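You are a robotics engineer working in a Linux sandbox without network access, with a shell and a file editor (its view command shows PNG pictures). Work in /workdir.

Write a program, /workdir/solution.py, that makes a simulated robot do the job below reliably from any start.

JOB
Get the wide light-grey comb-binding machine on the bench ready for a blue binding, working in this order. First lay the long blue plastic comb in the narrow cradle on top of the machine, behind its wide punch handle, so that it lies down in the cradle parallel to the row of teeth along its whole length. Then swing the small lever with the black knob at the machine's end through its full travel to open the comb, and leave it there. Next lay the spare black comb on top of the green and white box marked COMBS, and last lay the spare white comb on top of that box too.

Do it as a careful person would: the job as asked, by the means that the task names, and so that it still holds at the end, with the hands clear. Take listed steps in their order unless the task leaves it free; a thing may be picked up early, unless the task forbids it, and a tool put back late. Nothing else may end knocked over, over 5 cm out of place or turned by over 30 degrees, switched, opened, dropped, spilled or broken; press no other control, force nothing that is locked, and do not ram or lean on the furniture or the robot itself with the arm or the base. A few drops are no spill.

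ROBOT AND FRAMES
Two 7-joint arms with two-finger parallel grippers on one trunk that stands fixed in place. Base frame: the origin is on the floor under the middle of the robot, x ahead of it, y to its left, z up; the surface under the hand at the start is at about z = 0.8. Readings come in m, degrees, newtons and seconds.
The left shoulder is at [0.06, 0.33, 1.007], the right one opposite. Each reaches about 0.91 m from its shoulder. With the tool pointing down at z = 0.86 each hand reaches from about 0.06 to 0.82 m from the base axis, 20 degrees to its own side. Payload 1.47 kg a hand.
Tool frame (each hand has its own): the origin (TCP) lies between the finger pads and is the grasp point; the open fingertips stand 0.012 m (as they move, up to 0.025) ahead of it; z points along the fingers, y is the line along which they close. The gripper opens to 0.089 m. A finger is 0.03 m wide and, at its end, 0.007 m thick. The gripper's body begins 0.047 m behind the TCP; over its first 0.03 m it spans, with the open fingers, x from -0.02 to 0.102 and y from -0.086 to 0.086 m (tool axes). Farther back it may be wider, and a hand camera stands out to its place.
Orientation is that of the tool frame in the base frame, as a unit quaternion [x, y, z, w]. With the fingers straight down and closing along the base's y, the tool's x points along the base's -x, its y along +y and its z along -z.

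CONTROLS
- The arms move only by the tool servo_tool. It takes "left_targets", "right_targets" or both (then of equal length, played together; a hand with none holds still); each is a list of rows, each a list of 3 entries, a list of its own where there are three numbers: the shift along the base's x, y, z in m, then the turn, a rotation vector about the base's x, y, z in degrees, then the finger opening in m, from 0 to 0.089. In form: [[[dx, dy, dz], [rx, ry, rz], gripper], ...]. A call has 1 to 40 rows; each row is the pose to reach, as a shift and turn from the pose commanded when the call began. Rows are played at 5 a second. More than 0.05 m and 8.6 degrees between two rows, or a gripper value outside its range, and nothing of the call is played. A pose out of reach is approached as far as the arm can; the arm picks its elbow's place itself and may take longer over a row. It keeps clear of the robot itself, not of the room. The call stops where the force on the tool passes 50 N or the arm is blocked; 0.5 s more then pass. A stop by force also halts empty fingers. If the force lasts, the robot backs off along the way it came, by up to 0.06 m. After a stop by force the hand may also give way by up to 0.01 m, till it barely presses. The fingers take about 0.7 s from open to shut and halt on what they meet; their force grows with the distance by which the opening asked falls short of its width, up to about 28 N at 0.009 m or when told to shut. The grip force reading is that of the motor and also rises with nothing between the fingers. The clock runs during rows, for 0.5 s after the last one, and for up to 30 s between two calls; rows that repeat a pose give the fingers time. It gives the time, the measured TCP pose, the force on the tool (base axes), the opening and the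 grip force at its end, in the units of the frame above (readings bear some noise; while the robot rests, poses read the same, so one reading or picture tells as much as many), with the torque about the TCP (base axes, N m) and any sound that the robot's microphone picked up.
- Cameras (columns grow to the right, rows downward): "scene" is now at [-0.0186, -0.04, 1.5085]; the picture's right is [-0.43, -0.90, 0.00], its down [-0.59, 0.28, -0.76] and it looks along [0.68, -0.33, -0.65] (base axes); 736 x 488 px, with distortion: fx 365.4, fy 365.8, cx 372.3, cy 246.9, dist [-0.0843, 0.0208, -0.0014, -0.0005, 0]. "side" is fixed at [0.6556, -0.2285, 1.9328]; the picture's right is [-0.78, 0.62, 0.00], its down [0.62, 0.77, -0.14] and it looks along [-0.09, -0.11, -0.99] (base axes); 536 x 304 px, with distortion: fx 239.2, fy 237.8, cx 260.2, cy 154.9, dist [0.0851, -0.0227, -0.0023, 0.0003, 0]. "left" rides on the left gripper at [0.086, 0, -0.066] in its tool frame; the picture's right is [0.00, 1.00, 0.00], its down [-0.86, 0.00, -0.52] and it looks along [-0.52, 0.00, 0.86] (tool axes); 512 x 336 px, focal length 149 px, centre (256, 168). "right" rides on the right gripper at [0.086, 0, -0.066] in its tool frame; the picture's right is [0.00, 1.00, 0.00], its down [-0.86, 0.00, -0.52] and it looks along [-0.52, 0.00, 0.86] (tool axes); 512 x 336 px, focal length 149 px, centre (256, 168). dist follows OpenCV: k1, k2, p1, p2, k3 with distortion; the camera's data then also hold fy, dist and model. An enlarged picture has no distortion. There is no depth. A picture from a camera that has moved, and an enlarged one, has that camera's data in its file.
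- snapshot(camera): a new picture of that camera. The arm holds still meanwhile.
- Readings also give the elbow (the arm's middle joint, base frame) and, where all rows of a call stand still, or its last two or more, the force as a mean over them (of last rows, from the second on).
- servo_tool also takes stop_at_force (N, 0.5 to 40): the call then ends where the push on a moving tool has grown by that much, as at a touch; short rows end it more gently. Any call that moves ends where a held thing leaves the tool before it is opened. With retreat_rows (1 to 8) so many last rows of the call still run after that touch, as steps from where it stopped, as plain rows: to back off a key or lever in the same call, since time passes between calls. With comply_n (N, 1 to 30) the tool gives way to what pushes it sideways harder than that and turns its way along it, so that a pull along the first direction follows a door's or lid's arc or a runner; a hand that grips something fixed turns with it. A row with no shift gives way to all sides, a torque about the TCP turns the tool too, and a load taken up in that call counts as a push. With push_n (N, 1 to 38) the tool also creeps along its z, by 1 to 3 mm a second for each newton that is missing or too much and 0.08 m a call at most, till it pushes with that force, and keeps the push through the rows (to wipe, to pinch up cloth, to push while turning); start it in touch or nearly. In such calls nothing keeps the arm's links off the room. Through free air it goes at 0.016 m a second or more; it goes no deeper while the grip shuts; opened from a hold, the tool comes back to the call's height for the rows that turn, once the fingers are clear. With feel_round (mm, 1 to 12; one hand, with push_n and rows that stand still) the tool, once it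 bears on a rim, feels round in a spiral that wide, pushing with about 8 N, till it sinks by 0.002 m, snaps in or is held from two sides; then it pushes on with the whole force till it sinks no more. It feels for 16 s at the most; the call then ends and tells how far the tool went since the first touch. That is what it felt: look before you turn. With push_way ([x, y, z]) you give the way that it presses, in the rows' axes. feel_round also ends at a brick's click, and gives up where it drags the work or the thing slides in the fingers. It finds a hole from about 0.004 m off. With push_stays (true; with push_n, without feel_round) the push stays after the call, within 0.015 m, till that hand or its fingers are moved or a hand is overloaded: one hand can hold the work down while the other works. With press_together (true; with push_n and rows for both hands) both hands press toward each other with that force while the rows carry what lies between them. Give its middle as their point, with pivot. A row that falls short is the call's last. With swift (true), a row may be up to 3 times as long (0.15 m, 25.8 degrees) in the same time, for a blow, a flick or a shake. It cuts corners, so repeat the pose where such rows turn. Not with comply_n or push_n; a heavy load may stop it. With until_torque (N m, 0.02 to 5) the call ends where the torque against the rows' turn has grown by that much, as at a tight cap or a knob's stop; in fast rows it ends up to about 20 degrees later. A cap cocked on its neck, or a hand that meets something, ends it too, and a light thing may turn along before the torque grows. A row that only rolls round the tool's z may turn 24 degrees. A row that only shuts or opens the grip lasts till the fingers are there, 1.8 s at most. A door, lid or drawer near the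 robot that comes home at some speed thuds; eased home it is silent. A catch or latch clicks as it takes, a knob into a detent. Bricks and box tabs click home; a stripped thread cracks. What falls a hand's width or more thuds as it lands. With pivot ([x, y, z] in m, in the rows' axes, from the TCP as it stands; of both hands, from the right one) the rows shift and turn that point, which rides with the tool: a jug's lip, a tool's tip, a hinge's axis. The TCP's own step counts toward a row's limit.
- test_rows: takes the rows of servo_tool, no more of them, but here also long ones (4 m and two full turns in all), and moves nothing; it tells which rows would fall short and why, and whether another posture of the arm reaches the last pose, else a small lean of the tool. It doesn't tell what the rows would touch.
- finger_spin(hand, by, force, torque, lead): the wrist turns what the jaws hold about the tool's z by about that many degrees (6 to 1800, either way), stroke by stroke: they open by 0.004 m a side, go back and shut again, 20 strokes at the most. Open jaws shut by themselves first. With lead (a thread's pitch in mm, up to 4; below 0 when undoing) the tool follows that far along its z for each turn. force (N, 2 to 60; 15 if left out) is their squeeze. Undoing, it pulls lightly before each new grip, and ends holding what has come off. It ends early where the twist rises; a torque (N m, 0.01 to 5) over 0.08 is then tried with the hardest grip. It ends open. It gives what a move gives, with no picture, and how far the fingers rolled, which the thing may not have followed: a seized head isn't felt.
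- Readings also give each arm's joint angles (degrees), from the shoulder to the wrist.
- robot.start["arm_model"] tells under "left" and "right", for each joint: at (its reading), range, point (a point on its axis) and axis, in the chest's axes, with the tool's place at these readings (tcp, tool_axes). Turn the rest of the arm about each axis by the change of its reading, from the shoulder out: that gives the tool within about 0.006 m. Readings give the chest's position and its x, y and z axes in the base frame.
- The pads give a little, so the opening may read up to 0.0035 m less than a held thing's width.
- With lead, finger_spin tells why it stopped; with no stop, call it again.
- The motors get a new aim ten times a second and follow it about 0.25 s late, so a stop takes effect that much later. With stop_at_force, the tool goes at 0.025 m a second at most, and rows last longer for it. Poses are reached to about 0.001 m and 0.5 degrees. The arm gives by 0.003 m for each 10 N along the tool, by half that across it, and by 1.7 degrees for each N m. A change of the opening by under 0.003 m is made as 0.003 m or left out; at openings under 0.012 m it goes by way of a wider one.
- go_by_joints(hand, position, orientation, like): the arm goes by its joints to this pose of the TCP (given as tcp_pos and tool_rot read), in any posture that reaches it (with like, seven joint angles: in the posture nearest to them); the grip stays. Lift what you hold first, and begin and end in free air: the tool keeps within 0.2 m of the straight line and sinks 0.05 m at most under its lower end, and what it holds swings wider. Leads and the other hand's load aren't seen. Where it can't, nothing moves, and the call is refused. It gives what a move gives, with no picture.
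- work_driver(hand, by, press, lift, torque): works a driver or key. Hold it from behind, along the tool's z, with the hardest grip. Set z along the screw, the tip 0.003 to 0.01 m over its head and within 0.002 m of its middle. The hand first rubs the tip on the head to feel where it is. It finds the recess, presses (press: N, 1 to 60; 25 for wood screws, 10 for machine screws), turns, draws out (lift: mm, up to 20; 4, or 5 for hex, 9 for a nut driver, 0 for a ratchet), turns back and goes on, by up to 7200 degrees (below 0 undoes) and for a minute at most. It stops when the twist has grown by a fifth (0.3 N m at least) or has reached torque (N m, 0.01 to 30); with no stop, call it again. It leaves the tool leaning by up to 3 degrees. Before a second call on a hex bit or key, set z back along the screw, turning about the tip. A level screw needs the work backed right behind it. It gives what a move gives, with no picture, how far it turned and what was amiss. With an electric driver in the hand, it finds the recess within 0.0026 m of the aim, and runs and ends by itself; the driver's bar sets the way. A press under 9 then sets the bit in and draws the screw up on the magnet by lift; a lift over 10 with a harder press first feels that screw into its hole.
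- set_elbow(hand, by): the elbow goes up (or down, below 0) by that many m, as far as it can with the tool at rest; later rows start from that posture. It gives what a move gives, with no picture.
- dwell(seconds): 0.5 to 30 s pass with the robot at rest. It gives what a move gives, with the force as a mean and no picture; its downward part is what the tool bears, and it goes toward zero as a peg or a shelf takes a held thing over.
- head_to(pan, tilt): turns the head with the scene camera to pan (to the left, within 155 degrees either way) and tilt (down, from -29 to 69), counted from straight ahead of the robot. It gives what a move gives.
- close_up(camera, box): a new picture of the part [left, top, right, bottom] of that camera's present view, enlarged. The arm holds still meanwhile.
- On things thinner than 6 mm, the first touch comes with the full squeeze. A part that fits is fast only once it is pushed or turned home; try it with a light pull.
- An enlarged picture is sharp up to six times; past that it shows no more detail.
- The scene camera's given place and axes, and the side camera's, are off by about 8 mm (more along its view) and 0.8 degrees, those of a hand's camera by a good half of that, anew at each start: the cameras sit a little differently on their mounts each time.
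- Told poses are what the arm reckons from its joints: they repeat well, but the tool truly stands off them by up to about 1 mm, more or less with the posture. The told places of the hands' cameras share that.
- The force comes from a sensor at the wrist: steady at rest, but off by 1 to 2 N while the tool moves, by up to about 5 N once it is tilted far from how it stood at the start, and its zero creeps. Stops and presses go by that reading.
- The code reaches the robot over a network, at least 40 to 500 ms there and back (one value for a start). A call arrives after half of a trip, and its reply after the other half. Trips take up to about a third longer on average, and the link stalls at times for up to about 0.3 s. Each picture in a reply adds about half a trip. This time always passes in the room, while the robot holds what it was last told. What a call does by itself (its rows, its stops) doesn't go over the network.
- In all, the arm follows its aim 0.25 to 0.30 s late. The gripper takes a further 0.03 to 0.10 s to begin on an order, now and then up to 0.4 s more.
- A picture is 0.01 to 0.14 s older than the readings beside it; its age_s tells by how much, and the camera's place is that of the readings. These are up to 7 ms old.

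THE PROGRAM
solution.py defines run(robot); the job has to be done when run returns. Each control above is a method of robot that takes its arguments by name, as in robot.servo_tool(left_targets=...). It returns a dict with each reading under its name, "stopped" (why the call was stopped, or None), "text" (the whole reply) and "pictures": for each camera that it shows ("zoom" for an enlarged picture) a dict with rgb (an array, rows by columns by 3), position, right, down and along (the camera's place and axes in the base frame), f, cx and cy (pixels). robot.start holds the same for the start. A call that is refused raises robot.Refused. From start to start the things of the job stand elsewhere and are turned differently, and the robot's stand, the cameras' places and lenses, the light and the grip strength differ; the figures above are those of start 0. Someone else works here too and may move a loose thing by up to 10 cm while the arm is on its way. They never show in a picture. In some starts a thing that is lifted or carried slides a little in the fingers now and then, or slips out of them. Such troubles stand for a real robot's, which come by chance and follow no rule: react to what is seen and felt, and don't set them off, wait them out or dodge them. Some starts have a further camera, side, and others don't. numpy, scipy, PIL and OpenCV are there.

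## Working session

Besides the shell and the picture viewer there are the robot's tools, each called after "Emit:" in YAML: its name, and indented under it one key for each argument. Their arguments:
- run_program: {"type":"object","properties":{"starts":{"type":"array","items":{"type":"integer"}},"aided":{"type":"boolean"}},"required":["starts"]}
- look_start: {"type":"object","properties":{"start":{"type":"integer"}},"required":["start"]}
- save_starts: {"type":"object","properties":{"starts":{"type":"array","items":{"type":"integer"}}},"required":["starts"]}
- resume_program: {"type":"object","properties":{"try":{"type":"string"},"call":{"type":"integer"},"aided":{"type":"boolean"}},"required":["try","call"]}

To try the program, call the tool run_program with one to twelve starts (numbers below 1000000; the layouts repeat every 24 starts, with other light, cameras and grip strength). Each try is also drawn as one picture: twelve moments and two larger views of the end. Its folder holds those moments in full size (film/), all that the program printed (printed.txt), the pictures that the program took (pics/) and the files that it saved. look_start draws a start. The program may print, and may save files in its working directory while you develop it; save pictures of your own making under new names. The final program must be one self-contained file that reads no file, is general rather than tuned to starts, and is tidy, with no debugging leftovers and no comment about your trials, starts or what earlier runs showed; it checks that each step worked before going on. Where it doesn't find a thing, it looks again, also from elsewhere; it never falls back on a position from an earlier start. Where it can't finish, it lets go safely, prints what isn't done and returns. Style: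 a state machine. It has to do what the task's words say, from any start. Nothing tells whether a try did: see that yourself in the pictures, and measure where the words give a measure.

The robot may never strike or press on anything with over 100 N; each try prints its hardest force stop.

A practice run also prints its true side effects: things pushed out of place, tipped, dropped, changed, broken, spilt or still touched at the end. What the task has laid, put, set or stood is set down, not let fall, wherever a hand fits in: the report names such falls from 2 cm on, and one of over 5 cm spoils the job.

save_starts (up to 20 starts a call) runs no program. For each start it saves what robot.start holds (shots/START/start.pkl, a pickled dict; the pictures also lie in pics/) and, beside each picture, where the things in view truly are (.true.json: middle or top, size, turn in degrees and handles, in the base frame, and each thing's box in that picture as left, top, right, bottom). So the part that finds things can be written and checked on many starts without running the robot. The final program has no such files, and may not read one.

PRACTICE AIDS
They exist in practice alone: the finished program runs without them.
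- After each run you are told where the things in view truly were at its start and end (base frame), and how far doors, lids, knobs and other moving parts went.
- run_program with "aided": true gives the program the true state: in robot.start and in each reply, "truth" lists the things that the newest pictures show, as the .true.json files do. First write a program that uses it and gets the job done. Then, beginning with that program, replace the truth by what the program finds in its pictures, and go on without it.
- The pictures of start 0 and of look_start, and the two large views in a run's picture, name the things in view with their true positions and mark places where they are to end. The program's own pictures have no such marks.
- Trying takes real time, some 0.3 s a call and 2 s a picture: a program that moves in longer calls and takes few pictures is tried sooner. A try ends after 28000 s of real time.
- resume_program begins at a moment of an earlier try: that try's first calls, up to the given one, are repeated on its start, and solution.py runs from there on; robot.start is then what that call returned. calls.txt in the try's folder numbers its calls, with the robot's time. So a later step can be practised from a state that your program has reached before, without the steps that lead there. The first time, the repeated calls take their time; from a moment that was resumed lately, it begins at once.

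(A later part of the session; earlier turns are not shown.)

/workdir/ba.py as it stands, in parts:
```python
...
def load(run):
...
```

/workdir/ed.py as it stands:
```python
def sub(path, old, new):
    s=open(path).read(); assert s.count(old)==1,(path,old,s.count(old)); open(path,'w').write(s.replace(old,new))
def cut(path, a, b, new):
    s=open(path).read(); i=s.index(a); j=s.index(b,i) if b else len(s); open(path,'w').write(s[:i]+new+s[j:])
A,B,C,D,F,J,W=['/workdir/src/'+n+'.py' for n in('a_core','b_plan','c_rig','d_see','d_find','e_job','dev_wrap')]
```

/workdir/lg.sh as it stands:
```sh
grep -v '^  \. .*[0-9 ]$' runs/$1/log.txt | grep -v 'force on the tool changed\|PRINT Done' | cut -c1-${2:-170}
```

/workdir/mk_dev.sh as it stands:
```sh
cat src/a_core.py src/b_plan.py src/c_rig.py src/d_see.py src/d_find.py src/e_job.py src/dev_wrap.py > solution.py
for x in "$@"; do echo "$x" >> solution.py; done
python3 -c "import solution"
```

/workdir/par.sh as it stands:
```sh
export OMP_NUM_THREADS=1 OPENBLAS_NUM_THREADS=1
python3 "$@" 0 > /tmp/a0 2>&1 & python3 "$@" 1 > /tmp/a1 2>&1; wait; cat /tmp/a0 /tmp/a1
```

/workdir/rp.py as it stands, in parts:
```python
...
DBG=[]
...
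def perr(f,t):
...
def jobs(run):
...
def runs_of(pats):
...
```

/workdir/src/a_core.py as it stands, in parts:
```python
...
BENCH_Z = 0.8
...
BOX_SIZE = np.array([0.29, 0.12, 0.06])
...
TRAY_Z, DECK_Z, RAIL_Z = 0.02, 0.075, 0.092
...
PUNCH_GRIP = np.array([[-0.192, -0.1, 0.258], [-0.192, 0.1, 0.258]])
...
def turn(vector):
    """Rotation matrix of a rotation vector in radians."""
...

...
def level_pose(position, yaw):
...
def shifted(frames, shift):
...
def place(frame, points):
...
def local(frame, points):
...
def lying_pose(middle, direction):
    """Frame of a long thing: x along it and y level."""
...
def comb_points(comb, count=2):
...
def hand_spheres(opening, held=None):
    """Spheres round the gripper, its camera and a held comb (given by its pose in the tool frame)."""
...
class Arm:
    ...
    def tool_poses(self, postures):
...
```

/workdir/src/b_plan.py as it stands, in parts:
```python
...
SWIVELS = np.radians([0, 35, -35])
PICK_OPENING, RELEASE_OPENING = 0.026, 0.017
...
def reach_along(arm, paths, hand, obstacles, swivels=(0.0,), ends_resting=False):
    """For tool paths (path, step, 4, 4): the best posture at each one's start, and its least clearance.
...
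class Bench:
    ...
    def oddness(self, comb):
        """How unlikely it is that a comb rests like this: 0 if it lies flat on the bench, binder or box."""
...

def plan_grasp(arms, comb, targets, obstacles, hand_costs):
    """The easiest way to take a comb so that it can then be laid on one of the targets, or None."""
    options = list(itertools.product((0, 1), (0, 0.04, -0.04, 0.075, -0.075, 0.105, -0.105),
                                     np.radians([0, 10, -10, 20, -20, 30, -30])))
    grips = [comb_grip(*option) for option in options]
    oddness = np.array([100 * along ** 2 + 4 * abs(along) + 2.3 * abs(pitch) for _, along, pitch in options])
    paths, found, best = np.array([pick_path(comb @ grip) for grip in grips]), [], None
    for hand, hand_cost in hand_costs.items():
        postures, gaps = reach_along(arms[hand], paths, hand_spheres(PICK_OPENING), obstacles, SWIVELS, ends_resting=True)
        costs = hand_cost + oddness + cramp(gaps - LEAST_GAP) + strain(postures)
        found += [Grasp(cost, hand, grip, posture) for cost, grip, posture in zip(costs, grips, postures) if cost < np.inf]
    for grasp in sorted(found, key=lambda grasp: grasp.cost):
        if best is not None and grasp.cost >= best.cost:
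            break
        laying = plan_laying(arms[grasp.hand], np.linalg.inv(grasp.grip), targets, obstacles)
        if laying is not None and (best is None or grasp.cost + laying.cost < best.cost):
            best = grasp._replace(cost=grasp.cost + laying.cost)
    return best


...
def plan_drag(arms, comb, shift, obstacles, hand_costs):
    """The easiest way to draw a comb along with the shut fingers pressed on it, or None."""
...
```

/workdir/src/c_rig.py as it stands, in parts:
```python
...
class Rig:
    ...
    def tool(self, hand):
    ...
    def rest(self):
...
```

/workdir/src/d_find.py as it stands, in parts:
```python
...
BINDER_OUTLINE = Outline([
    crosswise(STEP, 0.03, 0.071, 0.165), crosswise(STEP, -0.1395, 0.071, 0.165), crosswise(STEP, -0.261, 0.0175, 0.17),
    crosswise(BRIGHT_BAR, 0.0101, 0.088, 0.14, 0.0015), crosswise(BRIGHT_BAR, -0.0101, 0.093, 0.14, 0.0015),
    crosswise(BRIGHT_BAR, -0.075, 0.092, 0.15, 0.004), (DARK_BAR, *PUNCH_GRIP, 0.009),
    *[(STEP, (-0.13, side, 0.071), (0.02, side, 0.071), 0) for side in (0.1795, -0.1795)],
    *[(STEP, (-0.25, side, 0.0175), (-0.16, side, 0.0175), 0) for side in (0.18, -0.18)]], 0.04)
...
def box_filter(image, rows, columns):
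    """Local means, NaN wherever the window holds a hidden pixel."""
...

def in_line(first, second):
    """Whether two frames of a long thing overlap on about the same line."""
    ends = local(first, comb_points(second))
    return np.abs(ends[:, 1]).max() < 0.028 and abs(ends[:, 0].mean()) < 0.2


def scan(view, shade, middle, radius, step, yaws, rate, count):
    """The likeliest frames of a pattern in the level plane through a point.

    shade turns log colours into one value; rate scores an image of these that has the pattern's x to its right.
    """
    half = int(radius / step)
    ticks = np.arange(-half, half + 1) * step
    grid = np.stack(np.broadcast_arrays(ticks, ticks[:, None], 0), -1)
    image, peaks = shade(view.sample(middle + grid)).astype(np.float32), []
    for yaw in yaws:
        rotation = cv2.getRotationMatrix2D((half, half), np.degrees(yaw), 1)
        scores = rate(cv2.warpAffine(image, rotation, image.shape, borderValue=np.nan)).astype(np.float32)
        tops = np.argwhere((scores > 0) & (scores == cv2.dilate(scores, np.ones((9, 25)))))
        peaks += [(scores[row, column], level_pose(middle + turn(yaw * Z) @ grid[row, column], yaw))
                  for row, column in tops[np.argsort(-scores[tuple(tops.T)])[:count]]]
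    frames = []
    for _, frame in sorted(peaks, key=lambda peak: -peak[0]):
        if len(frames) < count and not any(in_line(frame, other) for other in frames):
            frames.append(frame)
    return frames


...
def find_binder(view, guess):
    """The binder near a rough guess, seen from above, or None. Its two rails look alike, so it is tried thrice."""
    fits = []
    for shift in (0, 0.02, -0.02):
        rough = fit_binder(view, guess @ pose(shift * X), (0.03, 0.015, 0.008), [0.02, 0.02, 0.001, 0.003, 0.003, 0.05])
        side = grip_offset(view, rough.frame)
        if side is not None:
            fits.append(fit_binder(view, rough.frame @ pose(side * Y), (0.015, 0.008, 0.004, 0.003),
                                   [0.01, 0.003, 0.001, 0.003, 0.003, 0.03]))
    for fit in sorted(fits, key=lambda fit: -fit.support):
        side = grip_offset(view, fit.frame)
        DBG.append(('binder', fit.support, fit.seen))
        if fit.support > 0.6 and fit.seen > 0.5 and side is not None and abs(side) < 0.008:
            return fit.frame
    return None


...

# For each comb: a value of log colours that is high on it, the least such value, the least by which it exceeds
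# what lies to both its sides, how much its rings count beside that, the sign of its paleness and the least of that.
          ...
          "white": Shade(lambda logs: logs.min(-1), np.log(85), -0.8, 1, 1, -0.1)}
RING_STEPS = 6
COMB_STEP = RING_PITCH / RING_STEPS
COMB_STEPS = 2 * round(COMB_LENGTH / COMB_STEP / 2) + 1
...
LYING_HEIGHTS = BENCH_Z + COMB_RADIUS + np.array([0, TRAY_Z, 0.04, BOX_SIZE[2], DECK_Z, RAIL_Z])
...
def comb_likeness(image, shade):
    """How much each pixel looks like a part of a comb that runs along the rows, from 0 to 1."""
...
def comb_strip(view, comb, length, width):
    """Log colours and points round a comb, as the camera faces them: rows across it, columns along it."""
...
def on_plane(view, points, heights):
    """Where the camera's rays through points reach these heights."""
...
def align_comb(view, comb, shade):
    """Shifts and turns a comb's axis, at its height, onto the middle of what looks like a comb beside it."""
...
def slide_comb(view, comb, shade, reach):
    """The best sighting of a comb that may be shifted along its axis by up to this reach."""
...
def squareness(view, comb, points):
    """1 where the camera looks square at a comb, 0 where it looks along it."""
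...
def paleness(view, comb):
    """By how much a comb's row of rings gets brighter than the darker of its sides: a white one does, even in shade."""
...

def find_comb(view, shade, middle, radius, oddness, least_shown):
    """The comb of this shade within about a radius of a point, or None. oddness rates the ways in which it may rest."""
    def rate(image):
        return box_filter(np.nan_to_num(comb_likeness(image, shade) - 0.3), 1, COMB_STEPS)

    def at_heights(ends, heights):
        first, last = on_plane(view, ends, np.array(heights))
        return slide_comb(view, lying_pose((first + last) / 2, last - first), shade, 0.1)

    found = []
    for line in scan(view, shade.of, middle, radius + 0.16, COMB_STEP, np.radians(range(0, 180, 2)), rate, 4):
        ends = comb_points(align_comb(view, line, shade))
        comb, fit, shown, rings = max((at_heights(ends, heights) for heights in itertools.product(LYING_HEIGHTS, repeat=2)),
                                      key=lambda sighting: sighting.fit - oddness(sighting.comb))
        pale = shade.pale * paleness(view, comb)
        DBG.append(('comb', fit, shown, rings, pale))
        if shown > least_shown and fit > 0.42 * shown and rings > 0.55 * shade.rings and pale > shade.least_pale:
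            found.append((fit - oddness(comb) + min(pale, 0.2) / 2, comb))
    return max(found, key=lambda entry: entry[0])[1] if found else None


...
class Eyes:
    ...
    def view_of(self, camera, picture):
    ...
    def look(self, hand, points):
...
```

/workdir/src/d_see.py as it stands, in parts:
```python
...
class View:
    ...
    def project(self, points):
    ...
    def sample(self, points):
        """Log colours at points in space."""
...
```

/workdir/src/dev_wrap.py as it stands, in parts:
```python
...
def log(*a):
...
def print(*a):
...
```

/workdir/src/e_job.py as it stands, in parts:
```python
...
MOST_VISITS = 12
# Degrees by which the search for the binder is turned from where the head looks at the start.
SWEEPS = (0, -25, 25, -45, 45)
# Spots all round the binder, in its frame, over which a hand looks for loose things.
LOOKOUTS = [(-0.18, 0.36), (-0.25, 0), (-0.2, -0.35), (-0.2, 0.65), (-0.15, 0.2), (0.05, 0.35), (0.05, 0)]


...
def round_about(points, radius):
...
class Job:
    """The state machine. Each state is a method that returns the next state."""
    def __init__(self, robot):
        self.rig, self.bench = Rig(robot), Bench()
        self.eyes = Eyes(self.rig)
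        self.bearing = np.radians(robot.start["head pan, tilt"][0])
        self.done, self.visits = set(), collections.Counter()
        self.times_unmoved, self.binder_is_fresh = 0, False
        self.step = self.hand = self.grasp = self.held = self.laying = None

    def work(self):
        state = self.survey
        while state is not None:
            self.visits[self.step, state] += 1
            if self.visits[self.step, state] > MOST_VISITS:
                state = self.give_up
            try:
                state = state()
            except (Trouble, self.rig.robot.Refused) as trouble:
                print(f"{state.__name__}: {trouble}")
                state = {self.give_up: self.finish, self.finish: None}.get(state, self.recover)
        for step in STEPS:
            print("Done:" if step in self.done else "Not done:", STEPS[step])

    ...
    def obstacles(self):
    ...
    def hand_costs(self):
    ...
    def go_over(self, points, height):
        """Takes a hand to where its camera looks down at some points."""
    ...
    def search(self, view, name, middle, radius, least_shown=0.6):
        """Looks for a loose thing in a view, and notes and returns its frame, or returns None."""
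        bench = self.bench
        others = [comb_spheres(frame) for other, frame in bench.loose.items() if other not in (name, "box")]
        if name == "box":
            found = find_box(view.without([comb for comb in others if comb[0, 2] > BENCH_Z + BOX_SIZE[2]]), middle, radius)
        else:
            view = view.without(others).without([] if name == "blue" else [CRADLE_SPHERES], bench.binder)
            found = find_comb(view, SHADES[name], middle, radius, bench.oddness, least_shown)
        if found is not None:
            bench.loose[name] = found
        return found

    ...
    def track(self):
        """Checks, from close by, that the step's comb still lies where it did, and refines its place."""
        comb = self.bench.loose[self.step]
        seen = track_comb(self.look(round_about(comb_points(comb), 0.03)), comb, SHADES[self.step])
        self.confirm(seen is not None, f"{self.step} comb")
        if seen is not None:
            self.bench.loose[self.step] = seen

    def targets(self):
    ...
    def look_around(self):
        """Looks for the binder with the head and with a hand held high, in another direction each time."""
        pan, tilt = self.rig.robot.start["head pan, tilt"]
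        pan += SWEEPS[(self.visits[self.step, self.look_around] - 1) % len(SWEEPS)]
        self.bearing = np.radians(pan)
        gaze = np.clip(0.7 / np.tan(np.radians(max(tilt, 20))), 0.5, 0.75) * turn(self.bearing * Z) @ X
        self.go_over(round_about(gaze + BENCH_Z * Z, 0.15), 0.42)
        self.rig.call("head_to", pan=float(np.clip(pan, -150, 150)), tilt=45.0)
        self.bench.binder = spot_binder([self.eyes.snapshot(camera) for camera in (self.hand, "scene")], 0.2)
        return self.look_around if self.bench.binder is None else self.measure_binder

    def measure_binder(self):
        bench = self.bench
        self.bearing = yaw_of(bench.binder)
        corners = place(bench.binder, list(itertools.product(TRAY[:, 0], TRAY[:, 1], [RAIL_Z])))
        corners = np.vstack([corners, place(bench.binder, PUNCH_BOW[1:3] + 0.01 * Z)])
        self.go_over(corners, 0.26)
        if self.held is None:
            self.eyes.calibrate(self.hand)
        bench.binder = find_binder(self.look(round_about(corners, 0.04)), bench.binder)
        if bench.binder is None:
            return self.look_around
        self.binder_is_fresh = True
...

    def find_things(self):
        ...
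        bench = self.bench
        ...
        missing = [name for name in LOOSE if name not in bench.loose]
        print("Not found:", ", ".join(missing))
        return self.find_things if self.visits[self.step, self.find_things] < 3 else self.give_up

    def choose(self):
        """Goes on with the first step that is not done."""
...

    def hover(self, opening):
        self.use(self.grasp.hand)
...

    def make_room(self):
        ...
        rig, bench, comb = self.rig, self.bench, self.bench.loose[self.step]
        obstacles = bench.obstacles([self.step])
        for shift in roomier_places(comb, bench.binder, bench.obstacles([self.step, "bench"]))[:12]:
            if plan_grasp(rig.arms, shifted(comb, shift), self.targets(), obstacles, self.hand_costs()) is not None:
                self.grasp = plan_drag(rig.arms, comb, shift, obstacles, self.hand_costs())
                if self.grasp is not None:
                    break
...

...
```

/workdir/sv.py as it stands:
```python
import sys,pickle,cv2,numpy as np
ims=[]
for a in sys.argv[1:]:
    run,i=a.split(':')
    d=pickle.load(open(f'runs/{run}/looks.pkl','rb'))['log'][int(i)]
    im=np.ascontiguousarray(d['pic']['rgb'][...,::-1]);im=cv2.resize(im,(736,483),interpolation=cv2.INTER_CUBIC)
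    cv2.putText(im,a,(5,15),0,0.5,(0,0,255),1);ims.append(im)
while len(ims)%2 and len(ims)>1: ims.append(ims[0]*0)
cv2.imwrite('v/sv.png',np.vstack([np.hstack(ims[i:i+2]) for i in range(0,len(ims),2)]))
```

View /workdir/v/sv.png

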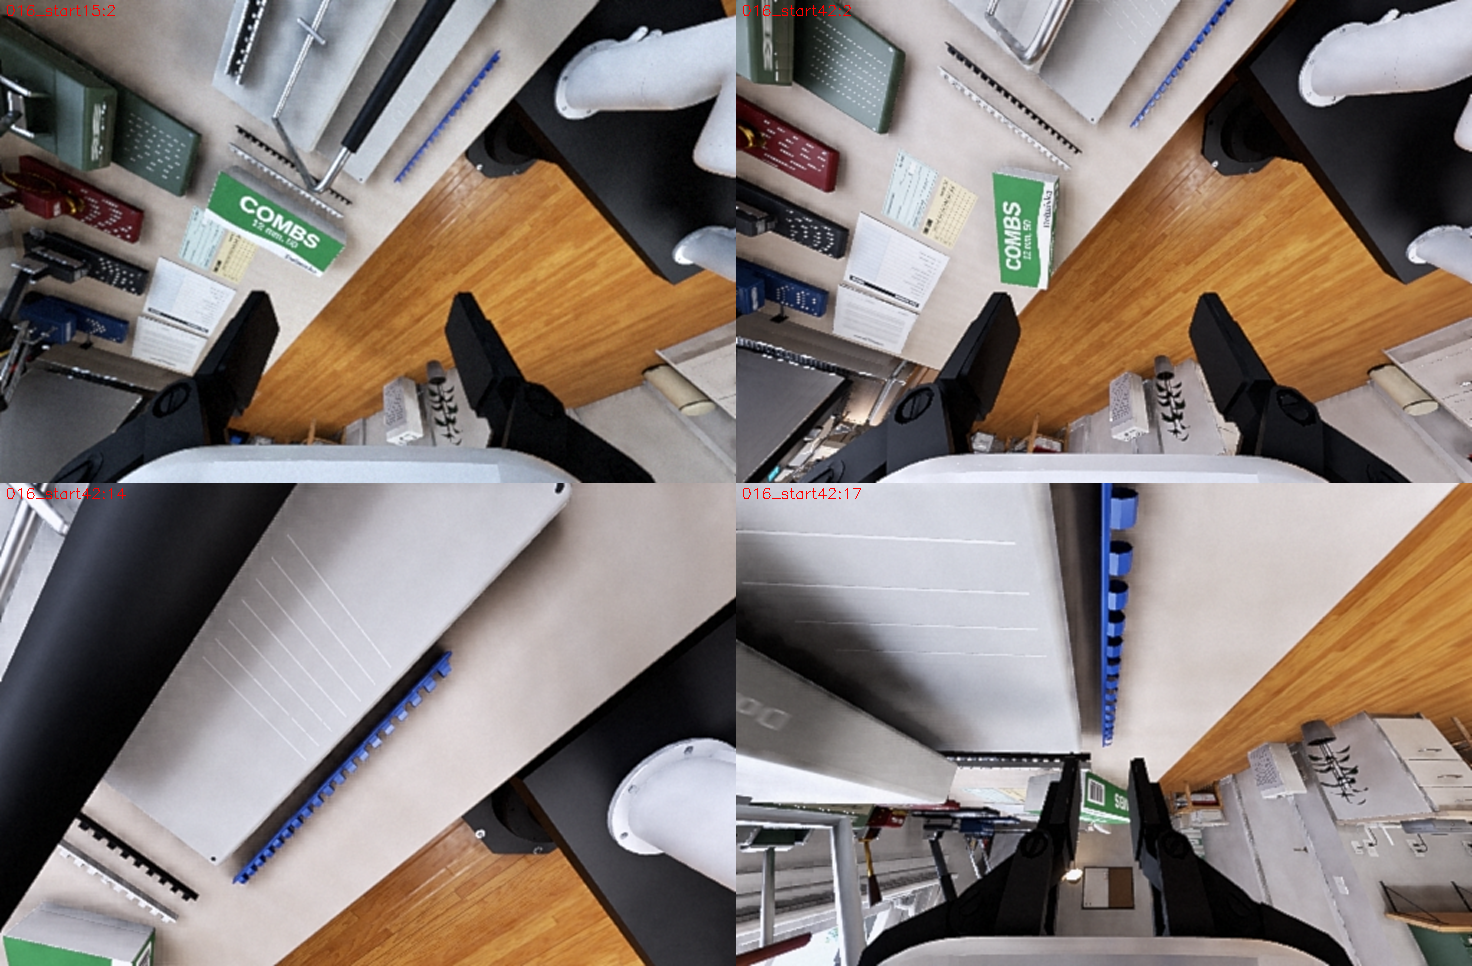

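```bash
cd /workdir && sh lg.sh 016_start23 130 | sed -n '/STATE take black 199/,/STATE carry black/p' | grep -v 'find_box\|None)'; python3 sv.py 016_start23:24 016_start11:34
```

```text
STATE take black 199 
  feel 9.8
PRINT take: the fingers did not come down beside the comb
STATE recover black 211 
STATE locate black 217 
   TRUE black off [-55.  15.   0.] tilt 0
  find_comb #20 ('black', [0.7, -0.2, 0.0, -1.2, 0.0]) comb[0.64,0.86,0.91,0.36]
  find_comb #21 ('black', [0.9, -0.3, 0.0, -1.0, 0.0]) comb[0.67,0.92,0.85,0.4] comb[0.27,0.84,0.58,-0.01]
  find_comb #23 ('white', [1.8, 2.1, 0.0, -0.4, 0.0]) comb[0.68,0.95,1.07,0.57] comb[0.29,0.76,0.72,0.4]
STATE approach black 232 
  plan_grasp #23 ('left', 1.29, 0.0, [0.0, 0.0]) 
  track_comb #24 [-1.4, -0.3, 0.0, -1.2, 0.0] track[0.44,0.66,0.72,0.06] wave[0.8]
STATE take black 243 
  feel 9.3
PRINT take: the fingers did not come down beside the comb
STATE recover black 255 
STATE locate black 261 
  find_comb #25 ('black', [1.2, -0.4, 0.0, -1.0, 0.0]) comb[0.68,0.92,0.87,0.41] comb[0.5,0.94,0.79,0.33]
  find_comb #27 ('white', [1.6, 2.4, 0.0, -0.5, 0.0]) comb[0.68,0.95,1.1,0.52] comb[0.35,0.94,0.71,0.29]
STATE approach black 269 
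  plan_grasp #27 ('left', 1.05, 0.0, [0.0, 0.0]) 
  track_comb #28 [-1.9, -0.4, 0.0, -1.2, 0.0] track[0.44,0.66,0.72,0.06] wave[0.77]
STATE take black 279 
  feel 1.9
  track_comb #29 [-1.5, -1.0, 0.0, -1.0, 0.0] track[0.21,0.33,1.67,0.12] wave[0.74]
STATE carry black 298 
```

View /workdir/v/sv.png

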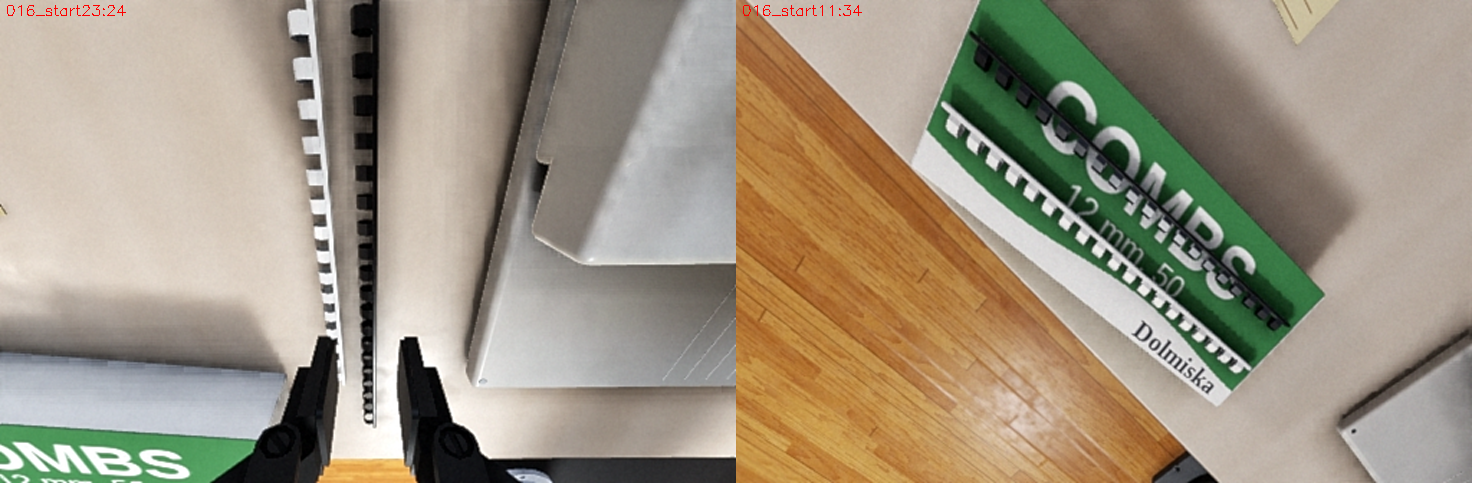

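```bash
cd /workdir && cat > cand.py <<'E'
import rp
from rp import *
ims=[]
for a in sys.argv[1:]:
  run,k,c=a.split(':')
  for i,d,job in jobs(run):
    if i==int(k):
        view=job.look(None);C=[];op=rp.paleness
        def pl(v,comb): C.append(comb);return op(v,comb)
        rp.paleness=pl;DBG.clear();T=d['true'][c]
        f=job.search(view,c,job.bench.loose.get(c,T)[:3,3],0.12,0.6);rp.paleness=op
        im=cv2.resize(np.nan_to_num(np.exp(view.logs)-15).clip(0,255).astype(np.uint8)[...,::-1],None,fx=1.6,fy=1.6,interpolation=cv2.INTER_CUBIC)
        for n,(comb,x) in enumerate(zip(C,[x for x in DBG if x[0]=='comb'])):
            P=((view.project(comb_points(comb))+0.5)*1.6).astype(int);cv2.line(im,tuple(P[0]),tuple(P[1]),(0,0,255),1);cv2.putText(im,str(n),tuple(P[0]),0,0.5,(255,0,255),2)
            print(a,n,perr(comb,T).round(),np.round(x[1:],2),job.bench.oddness(comb))
        ims.append(im)
while len(ims)%2 and len(ims)>1: ims.append(ims[0]*0)
cv2.imwrite('v/sv.png',np.vstack([np.hstack(ims[i:i+2]) for i in range(0,len(ims),2)]))
E
python3 cand.py 016_start11:34:black
```

```text
016_start11:34:black 0 [-3. 29.  0. -1.  0.] [0.41 0.94 0.25 0.59] 0
016_start11:34:black 1 [-1. -3.  0.  0.  0.] [ 0.44  0.95  0.42 -0.5 ] 0
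016_start11:34:black 2 [-299. -110.  -51.   83.   -4.] [0.21 0.44 0.28 1.02] 0.12
016_start11:34:black 3 [-298. -112.  -51.   83.   -4.] [0.2  0.44 0.28 1.02] 0.12
```

View /workdir/v/sv.png

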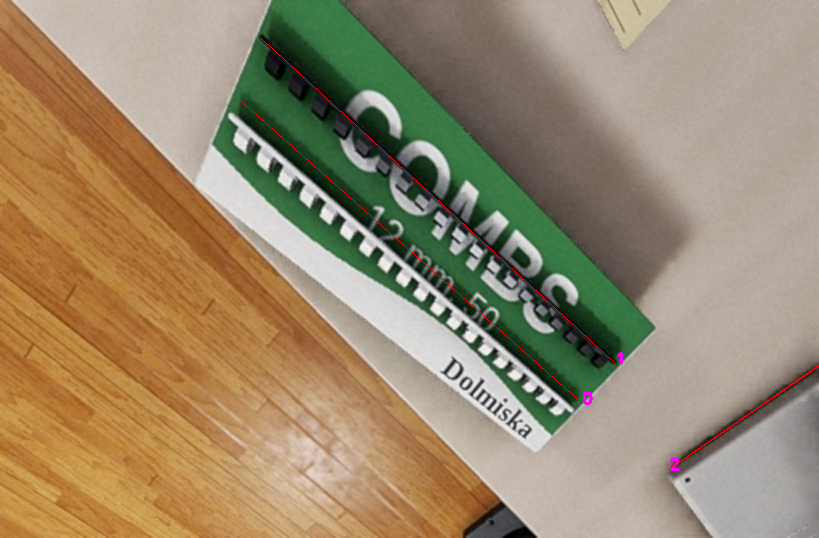

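```bash
cd /workdir && cat > t_dark.py <<'E'
import rp
from rp import *
def trough(view,comb):
    g=comb_strip(view,comb,COMB_STEPS//2,2)[0].max(-1).min(0)
    t=ndimage.minimum_filter1d(np.nan_to_num(g,nan=9),RING_STEPS+1)[np.isfinite(g)]
    return np.exp(np.median(t)) if len(t) else 999
out=[]
for run in runs_of(sys.argv[1])[int(sys.argv[2])::2]:
    last=None
    for i,d,job in jobs(run):
        if d['state'] not in('locate','find_things') or d['step'] in('lever',None) or d['bench']['binder'] is None: continue
        key=tuple(d['readings'][d['hand']+'_tcp_pos'])
        if key==last or run=='016_start42' and i>16: continue
        last=key;view=job.look(None);T=d['true']['black']
        pts=comb_points(T,21);shown=np.mean(np.isfinite(view.sample(pts[None])[0,:,0])*squareness(view,T,pts))
        if shown<0.6: continue
        job.bench.loose={k:v for k,v in job.bench.loose.items() if k=='box'}
        C=[];op=rp.paleness
        def pl(v,comb): C.append((comb,trough(v,comb)));return op(v,comb)
        rp.paleness=pl;DBG.clear();job.search(view,'black',T[:3,3],0.12,0.6);rp.paleness=op
        for (comb,t),x in zip(C,DBG):
            if x[2]>0.6 and x[1]>0.33*x[2]:
                e=perr(comb,T);w=perr(comb,d['true']['white'])
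                out.append(('T' if abs(e[1])<8 and abs(e[3])<4 else 'W' if abs(w[1])<10 and abs(w[3])<4 else 'F',round(t),round(x[1]/x[2],2),round(x[3],2),round(x[4],2),run[4:],i))
pickle.dump(out,open(f'/tmp/dark{sys.argv[2]}.pkl','wb'))
E
time sh par.sh t_dark.py '014_*,015_start[0179]*,015_start22,016_*'; python3 - <<'E'
import pickle,numpy as np
o=pickle.load(open('/tmp/dark0.pkl','rb'))+pickle.load(open('/tmp/dark1.pkl','rb'))
for k in 'TWF':
    r=[x for x in o if x[0]==k];a=np.array([x[1:5] for x in r],float);print(k,len(r));print(np.percentile(a,[0,10,50,90,100],axis=0).T.round(2))
    print([tuple(map(str,x[1:])) for x in sorted(r,key=lambda x:x[1]*(-1 if k=='T' else 1))[:5]])
E
```

```text
T 100
[[15.   16.   22.   30.1  52.  ]
 [ 0.35  0.51  0.66  0.75  0.76]
 [ 0.35  0.61  0.86  0.99  1.06]
 [-0.61 -0.18  0.2   0.58  0.95]]
[('52', '0.49', '0.39', '-0.02', 'start8', '36'), ('48', '0.72', '0.95', '0.04', 'start8', '26'), ('41', '0.45', '0.35', '-0.58', 'start23', '40'), ('39', '0.52', '0.57', '-0.57', 'start23', '31'), ('36', '0.48', '0.47', '-0.45', 'start11', '32')]
W 18
[[ 3.40e+01  4.11e+01  5.50e+01  7.96e+01  8.30e+01]
 [ 3.30e-01  3.60e-01  5.10e-01  6.60e-01  6.80e-01]
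 [ 1.90e-01  8.60e-01  9.80e-01  1.09e+00  1.11e+00]
 [-1.08e+00 -8.90e-01 -5.60e-01 -3.80e-01 -3.00e-02]]
[('34', '0.64', '1.04', '-0.56', 'start16', '6'), ('39', '0.55', '0.82', '-0.03', 'start17', '21'), ('42', '0.64', '0.99', '-0.84', 'start17', '3'), ('43', '0.47', '0.88', '-0.63', 'start16', '12'), ('44', '0.62', '1.04', '-0.32', 'start9', '3')]
F 38
[[ 1.60e+01  1.97e+01  5.20e+01  7.20e+01  8.00e+01]
 [ 3.30e-01  3.40e-01  3.90e-01  4.70e-01  5.80e-01]
 [ 6.00e-02  8.00e-02  1.60e-01  7.00e-01  1.10e+00]
 [-1.34e+00 -1.12e+00 -3.80e-01  5.20e-01  9.70e-01]]
[('16', '0.4', '0.14', '-1.34', 'start17', '31'), ('16', '0.4', '0.06', '0.97', 'start17', '31'), ('18', '0.57', '0.61', '-0.14', 'start9', '25'), ('19', '0.39', '0.12', '-0.86', 'start7', '4'), ('20', '0.39', '0.08', '-1.28', 'start7', '4')]
real	2m2.237s
user	2m51.675s
sys	0m1.169s
```

```bash
cd /workdir && python3 - <<'E'
import pickle,numpy as np
from scipy import optimize
o=pickle.load(open('/tmp/dark0.pkl','rb'))+pickle.load(open('/tmp/dark1.pkl','rb'))
A=np.array([[np.log(40/x[1]),x[2],min(x[3],0.7),min(x[4],0.2),1] for x in o]);y=np.array([1 if x[0]=='T' else -1 for x in o])
w=optimize.minimize(lambda w:np.log1p(np.exp(-y*(A@w))).sum()+0.02*(w[:4]**2).sum(),np.zeros(5)).x;print(w.round(2))
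for w in (w/w[1],np.array([0.4,1,0.8,0.4,-0.75])):
  s=A@w;print(w.round(2))
  for k in 'TWF':
    r=sorted([(round(float(v),2),*map(str,x[1:])) for v,x in zip(s,o) if x[0]==k],reverse=k!='T');print(k,[' '.join(map(str,q)) for q in r[:5]])
E
```

```text
[ 3.48  4.66  5.03  3.27 -4.85]
[ 0.75  1.    1.08  0.7  -1.04]
T ['-0.64 41 0.45 0.35 -0.58 start23 40', '-0.34 52 0.49 0.39 -0.02 start8 36', '-0.29 36 0.48 0.47 -0.45 start11 32', '-0.29 39 0.52 0.57 -0.57 start23 31', '-0.25 34 0.58 0.48 -0.61 start16 33']
W ['0.26 39 0.55 0.82 -0.03 start17 21', '0.08 34 0.64 1.04 -0.56 start16 6', '0.04 44 0.62 1.04 -0.32 start9 3', '-0.27 42 0.64 0.99 -0.84 start17 3', '-0.28 46 0.68 0.97 -0.81 start13 38']
F ['0.68 18 0.57 0.61 -0.14 start9 25', '0.25 16 0.4 0.06 0.97 start17 31', '-0.31 27 0.34 0.06 0.04 start13 4', '-0.31 24 0.38 0.15 -0.27 start0 4', '-0.33 27 0.35 0.08 -0.02 start13 4']
[ 0.4   1.    0.8   0.4  -0.75]
T ['-0.26 41 0.45 0.35 -0.58 start23 40', '-0.06 52 0.49 0.39 -0.02 start8 36', '-0.03 36 0.48 0.47 -0.45 start11 32', '0.01 39 0.52 0.57 -0.57 start23 31', '0.04 34 0.58 0.48 -0.61 start16 33']
W ['0.36 39 0.55 0.82 -0.03 start17 21', '0.29 34 0.64 1.04 -0.56 start16 6', '0.26 44 0.62 1.04 -0.32 start9 3', '0.11 46 0.68 0.97 -0.81 start13 38', '0.09 42 0.64 0.99 -0.84 start17 3']
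F ['0.57 18 0.57 0.61 -0.14 start9 25', '0.14 16 0.4 0.06 0.97 start17 31', '-0.07 80 0.47 0.74 -0.19 start18 4', '-0.08 56 0.58 1.1 -0.83 start22 40', '-0.09 74 0.43 0.76 -0.22 start16 4']
```

```bash
cd /workdir && python3 - <<'E'
from ed import *
# --- comb tone and prior
cut(F,"# For each comb: a value of log colours","RING_STEPS = 6","")
cut(F,"def find_comb(","PALM = ",'''def blackness(view, comb):
    """How dark a comb's rings get, less its paleness: shadows and the gaps of a white comb are never so dark."""
    grey = comb_strip(view, comb, COMB_STEPS // 2, 2)[0].max(-1).min(0)
    troughs = ndimage.minimum_filter1d(np.nan_to_num(grey, nan=np.inf), RING_STEPS + 1)[np.isfinite(grey)]
    return np.log(40) - np.median(troughs) - paleness(view, comb) if len(troughs) else -1.0


# For each comb: a value of log colours that is high on it, the least such value, the least by which it exceeds
# what lies to both its sides, how much its rings count beside that, and a test that is above 0 for its colour.
Shade = collections.namedtuple("Shade", "of level contrast rings tone")
SHADES = {"blue": Shade(lambda logs: logs[..., 2] - logs[..., 0], 0.3, 0.2, 0, lambda view, comb: 0),
          "black": Shade(lambda logs: -logs.max(-1), -np.log(125), 0.15, 0.3, blackness),
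          "white": Shade(lambda logs: logs.min(-1), np.log(85), -0.8, 1, paleness)}


def find_comb(view, shade, middle, radius, oddness, least_shown, last_seen):
    """The comb of this shade within about a radius of a point, or None.

    oddness rates the ways in which it may rest. On the line where it was last seen, less evidence will do.
    """
    def rate(image):
        return box_filter(np.nan_to_num(comb_likeness(image, shade) - 0.3), 1, COMB_STEPS)

    def at_heights(ends, heights):
        first, last = on_plane(view, ends, np.array(heights))
        return slide_comb(view, lying_pose((first + last) / 2, last - first), shade, 0.1)

    found = []
    for line in scan(view, shade.of, middle, radius + 0.16, COMB_STEP, np.radians(range(0, 180, 2)), rate, 4):
        ends = comb_points(align_comb(view, line, shade))
        comb, fit, shown, rings = max((at_heights(ends, heights) for heights in itertools.product(LYING_HEIGHTS, repeat=2)),
                                      key=lambda sighting: sighting.fit - oddness(sighting.comb))
        tone = shade.tone(view, comb)
        expected = last_seen is not None and in_line(last_seen, comb, 0.01)
        least_fit, least_tone = (0.3, -0.9) if expected else (0.42, -0.15)
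        DBG.append(('comb', fit, shown, rings, tone))
        if shown > least_shown and fit > least_fit * shown and rings > 0.55 * shade.rings and tone > least_tone:
            found.append((fit - oddness(comb) + min(tone, 0.4) / 3 + shade.rings * min(rings, 0.7) + 0.3 * expected, comb))
    return max(found, key=lambda entry: entry[0])[1] if found else None


''')
sub(F,'''def in_line(first, second):
    """Whether two frames of a long thing overlap on about the same line."""
    ends = local(first, comb_points(second))
    return np.abs(ends[:, 1]).max() < 0.028 and''','''def in_line(first, second, within):
    """Whether two frames of a long thing overlap on about the same line."""
    ends = local(first, comb_points(second))
    return np.abs(ends[:, 1]).max() < within and''')
sub(F,"in_line(frame, other) for","in_line(frame, other, 0.028) for")
sub(J,"bench.oddness, least_shown)","bench.oddness, least_shown, bench.loose.get(name))")
# --- room for the fingers
sub(B,'''def plan_grasp(arms, comb, targets, obstacles, hand_costs):
    """The easiest way to take a comb so that it can then be laid on one of the targets, or None."""''','''def plan_grasp(arms, comb, targets, obstacles, hand_costs, room):
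    """The easiest way to take a comb, with this room beside the fingers, so that it can be laid on a target, or None."""''')
sub(B,'''        postures, gaps = reach_along(arms[hand], paths, hand_spheres(PICK_OPENING), obstacles, SWIVELS, ends_resting=True)
''','''        postures, gaps = reach_along(arms[hand], paths, hand_spheres(PICK_OPENING + 2 * room), obstacles, SWIVELS,
                                     ends_resting=True)
''')
sub(J,'''        comb = self.bench.loose[self.step]
        self.grasp = plan_grasp(self.rig.arms, comb, self.targets(), self.bench.obstacles([self.step]), self.hand_costs())
''','''        self.grasp = self.grasp_for(self.bench.loose[self.step])
''')
sub(J,'''    def hover(self, opening):''','''    def grasp_for(self, comb):
        room = FINGER_ROOMS[self.setbacks[self.step] % len(FINGER_ROOMS)]
        return plan_grasp(self.rig.arms, comb, self.targets(), self.bench.obstacles([self.step]), self.hand_costs(), room)

    def hover(self, opening):''')
sub(J,'''        obstacles = bench.obstacles([self.step])
        for shift in''','''        for shift in''')
sub(J,'''            if plan_grasp(rig.arms, shifted(comb, shift), self.targets(), obstacles, self.hand_costs()) is not None:
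                self.grasp = plan_drag(rig.arms, comb, shift, obstacles, self.hand_costs())
''','''            if self.grasp_for(shifted(comb, shift)) is not None:
                self.grasp = plan_drag(rig.arms, comb, shift, bench.obstacles([self.step]), self.hand_costs())
''')
sub(J,"SWEEPS = (0, -25, 25, -45, 45)\n","SWEEPS = (0, -25, 25, -45, 45)\n# The room asked for beside the fingers: another after each setback.\nFINGER_ROOMS = (0.003, 0.005, 0.008, 0.0)\n")
sub(J,"        self.done, self.visits = set(), collections.Counter()\n","        self.done, self.visits, self.setbacks = set(), collections.Counter(), collections.Counter()\n")
sub(J,'''                print(f"{state.__name__}: {trouble}")
''','''                print(f"{state.__name__}: {trouble}")
                self.setbacks[self.step] += 1
''')
# --- binder search
sub(J,'''        gaze = np.clip(0.7 / np.tan(np.radians(max(tilt, 20))), 0.5, 0.75) * turn(self.bearing * Z) @ X
        self.go_over(round_about(gaze + BENCH_Z * Z, 0.15), 0.42)
''','''        gaze = np.clip(0.7 / np.tan(np.radians(max(tilt, 20))), 0.5, 0.7)
        region = list(itertools.product((gaze - 0.08, gaze + 0.08), (-0.3, -0.15, 0.15, 0.3), [BENCH_Z + 0.2]))
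        self.go_over(place(level_pose((0, 0, 0), self.bearing), region), 0.28)
''')
sub(J,'''        self.go_over(corners, 0.26)
''','''        try:
            self.go_over(corners, 0.26)
        except Trouble:
            bench.binder = None
            raise
''')
sub(J,'''        print("Not found:", ", ".join(missing))
''','''        print("Not found:", ", ".join(missing))
        if self.held is None:
            bench.loose = {name: frame for name, frame in bench.loose.items() if name in self.done | {"box"}}
''')
E
cat > t_look.py <<'E'
from rp import *
for s in range(int(sys.argv[1]),24,2):
    st=pickle.load(open(f'shots/{s}/start.pkl','rb'))
    import json
    T=None
    for p in glob.glob(f'shots/{s}/**/*.true.json',recursive=True):
        J=json.load(open(p));J=J if isinstance(J,list) else J.get('things',J)
        for t in J:
            if t['name']=='comb cradle': T=level_pose([*t['top'][:2],0.8],np.radians(t['yaw']+90))
    out=[]
    for k in (1,2,3):
        job=Job(types.SimpleNamespace(start=st));job.visits[None,job.look_around]=k;got={}
        job.use=lambda h:got.update(h=h)
        def go(p): got.update(p=p);raise KeyError
        job.go=go
        try: job.look_around()
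        except KeyError: pass
        except Trouble: out.append('none');continue
        h=got['h'];tool=job.rig.arms[h].tool_poses(got['p'])[0];v,t0=job.eyes.first_views[h]
        v=job.eyes.view_of(h,st['pictures'][h])
        def seen(P): return np.isfinite(v.sample(place(t0,local(tool,place(T,P)))[None])[0,:,0]).mean()
        out.append('%s %.2f %.2f z%.2f'%(h[0],seen(BINDER_OUTLINE.firsts),seen(np.linspace(*PUNCH_GRIP*[1,1.4,1],9)),tool[2,3]))
    print(s,' | '.join(out))
E
sh par.sh t_look.py
```

```text
0 r 1.00 1.00 z1.28 | r 0.92 1.00 z1.28 | l 1.00 1.00 z1.28
2 l 1.00 1.00 z1.28 | r 1.00 1.00 z1.28 | l 1.00 1.00 z1.28
4 l 1.00 1.00 z1.28 | r 1.00 1.00 z1.28 | l 0.93 0.33 z1.28
6 l 1.00 1.00 z1.28 | l 1.00 1.00 z1.28 | l 1.00 1.00 z1.28
8 l 1.00 1.00 z1.28 | r 1.00 1.00 z1.27 | l 1.00 1.00 z1.28
10 l 0.97 0.78 z1.28 | r 1.00 1.00 z1.28 | l 0.87 0.11 z1.28
12 l 1.00 1.00 z1.28 | r 0.82 1.00 z1.28 | l 1.00 1.00 z1.28
14 l 0.66 1.00 z1.28 | r 1.00 1.00 z1.28 | l 0.82 0.89 z1.28
16 l 0.96 0.56 z1.28 | r 1.00 1.00 z1.28 | l 0.86 0.11 z1.28
18 r 0.86 1.00 z1.28 | r 0.82 1.00 z1.28 | r 0.97 1.00 z1.28
20 l 1.00 1.00 z1.28 | r 1.00 1.00 z1.28 | l 1.00 1.00 z1.28
22 l 1.00 1.00 z1.28 | l 1.00 1.00 z1.28 | l 1.00 1.00 z1.28
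1 l 0.93 0.67 z1.28 | r 1.00 0.89 z1.28 | l 0.85 0.00 z1.28
3 l 0.92 1.00 z1.28 | r 1.00 1.00 z1.28 | l 1.00 1.00 z1.28
5 l 0.97 0.78 z1.28 | l 1.00 1.00 z1.28 | l 0.85 0.00 z1.28
7 l 0.96 1.00 z1.28 | l 1.00 1.00 z1.28 | l 1.00 1.00 z1.28
9 l 0.97 1.00 z1.28 | r 1.00 1.00 z1.28 | l 1.00 1.00 z1.28
11 l 0.72 0.78 z1.28 | l 0.52 0.89 z1.28 | l 0.96 1.00 z1.28
13 r 1.00 1.00 z1.28 | r 0.92 1.00 z1.28 | l 1.00 1.00 z1.28
15 r 0.94 1.00 z1.28 | r 0.97 1.00 z1.28 | r 1.00 1.00 z1.28
17 l 1.00 1.00 z1.28 | r 1.00 1.00 z1.28 | l 1.00 1.00 z1.28
19 l 1.00 1.00 z1.28 | r 1.00 1.00 z1.28 | l 1.00 1.00 z1.28
21 l 0.97 0.78 z1.28 | l 1.00 1.00 z1.28 | l 0.92 0.67 z1.28
23 l 0.87 1.00 z1.28 | l 0.61 1.00 z1.28 | l 1.00 1.00 z1.28
```

```bash
cd /workdir && python3 - <<'E'
from ed import *
sub(J,'''        bench = self.bench
        for spot in LOOKOUTS:
            middle = place(bench.binder, (*spot, TRAY_Z))
            self.go_over(round_about(middle + BOX_SIZE[2] * Z, 0.1), 0.27)
''','''        bench, rounds = self.bench, self.visits[self.step, self.find_things]
        for spot in LOOKOUTS:
            middle = place(bench.binder, (*spot, TRAY_Z))
            self.go_over(round_about(middle + BOX_SIZE[2] * Z, 0.1), (0.33, 0.27, 0.21)[rounds % 3])
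''')
sub(J,"        return self.find_things if self.visits[self.step, self.find_things] < 3 else self.give_up","        return self.find_things if rounds < MOST_VISITS / 2 else self.give_up")
E
sh mk_dev.sh "DROP_SIDE = True"; time sh par.sh rp.py '014_*,015_start[179]*,015_start22,016_start[012]*' | cut -c1-200
```

```text
014_start10 21 loca black white 1 None []
014_start10 21 loca black white 0 None [[0.26, 0.66, 0.57, 0.34]]
015_start22 12 loca blue white 1 [15  1  0  0  0] [[0.52, 0.91, 0.91, 0.48], [0.51, 0.91, 0.86, 0.48], [0.42, 0.74, 1.01, 0.52], [0.38, 0.66, 0.96, 0.56]]
015_start22 12 loca blue white 0 [15  1  0  0  0] [[0.52, 0.91, 0.91, 0.48], [0.47, 0.89, 0.82, -0.02], [0.51, 0.84, 0.95, 0.47], [0.51, 0.91, 0.86, 0.48]]
015_start9 4 find blue black 1 [51 -5  0  0  0] [[0.42, 0.63, 0.89, 0.76], [0.39, 0.62, 0.81, 0.83]]
015_start9 4 find blue black 0 [51 -5  0  0  0] [[0.42, 0.63, 0.89, 0.76], [0.39, 0.62, 0.81, 0.83]]
016_start11 22 loca black black 0 None [[0.49, 0.94, 0.58, -0.51]]
016_start11 32 loca white black 0 None [[0.44, 0.95, 0.44, -0.45], [0.33, 0.94, 0.09, 0.43]]
016_start16 6 find blue white 1 [20 -5  0  1  0] [[0.53, 0.81, 0.98, 0.48]]
016_start16 6 find blue white 0 [20 -6  0  1  0] [[0.54, 0.81, 0.98, 0.5]]
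016_start16 33 loca white black 0 None [[0.52, 0.91, 0.46, -0.45], [0.36, 0.92, 0.12, 0.45]]
194 11
014_start8 26 loca black black 0 None [[0.67, 0.94, 0.93, -0.19]]
014_start8 36 loca white black 0 None [[0.46, 0.94, 0.39, -0.24]]
015_start17 9 loca blue white 1 [14 -3  0  2  0] [[0.57, 0.92, 0.99, 0.98]]
015_start17 9 loca blue white 0 [14 -3  0  2  0] [[0.57, 0.92, 0.99, 0.98], [0.31, 0.91, 0.77, -0.04]]
015_start17 21 loca black white 1 [15  0  0  0  0] [[0.53, 0.96, 0.94, 0.15]]
015_start17 21 loca black white 0 [15  0  0  0  0] [[0.53, 0.96, 0.94, 0.15]]
015_start17 24 loca white white 1 [10 -1  0  2  0] [[0.63, 0.92, 0.99, 0.74], [0.19, 0.63, 0.14, 0.57]]
015_start17 24 loca white white 0 [10 -1  0  2  0] [[0.63, 0.92, 0.99, 0.74], [0.23, 0.76, 0.11, 1.79]]
016_start23 31 loca black black 0 None [[0.46, 0.92, 0.54, -0.45], [0.27, 0.68, 0.22, -0.1]]
016_start23 31 loca black white 1 [-14   0   0   0   0] [[0.63, 0.88, 1.06, 0.49], [0.56, 0.86, 1.01, 0.3]]
016_start23 31 loca black white 0 [-14   0   0   0   0] [[0.63, 0.88, 1.06, 0.49], [0.32, 0.87, 0.5, 0.62]]
016_start23 40 loca white black 0 None [[0.39, 0.91, 0.25, -0.64], [0.29, 0.87, 0.35, -0.93]]
198 12
real	7m44.996s
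user	11m27.797s
sys	0m2.288s
```

```bash
cd /workdir && sed -i 's/np.log(40) - np.median/np.log(46) - np.median/' src/d_find.py && sh mk_dev.sh "DROP_SIDE = True"
```

```text
(no output)
```

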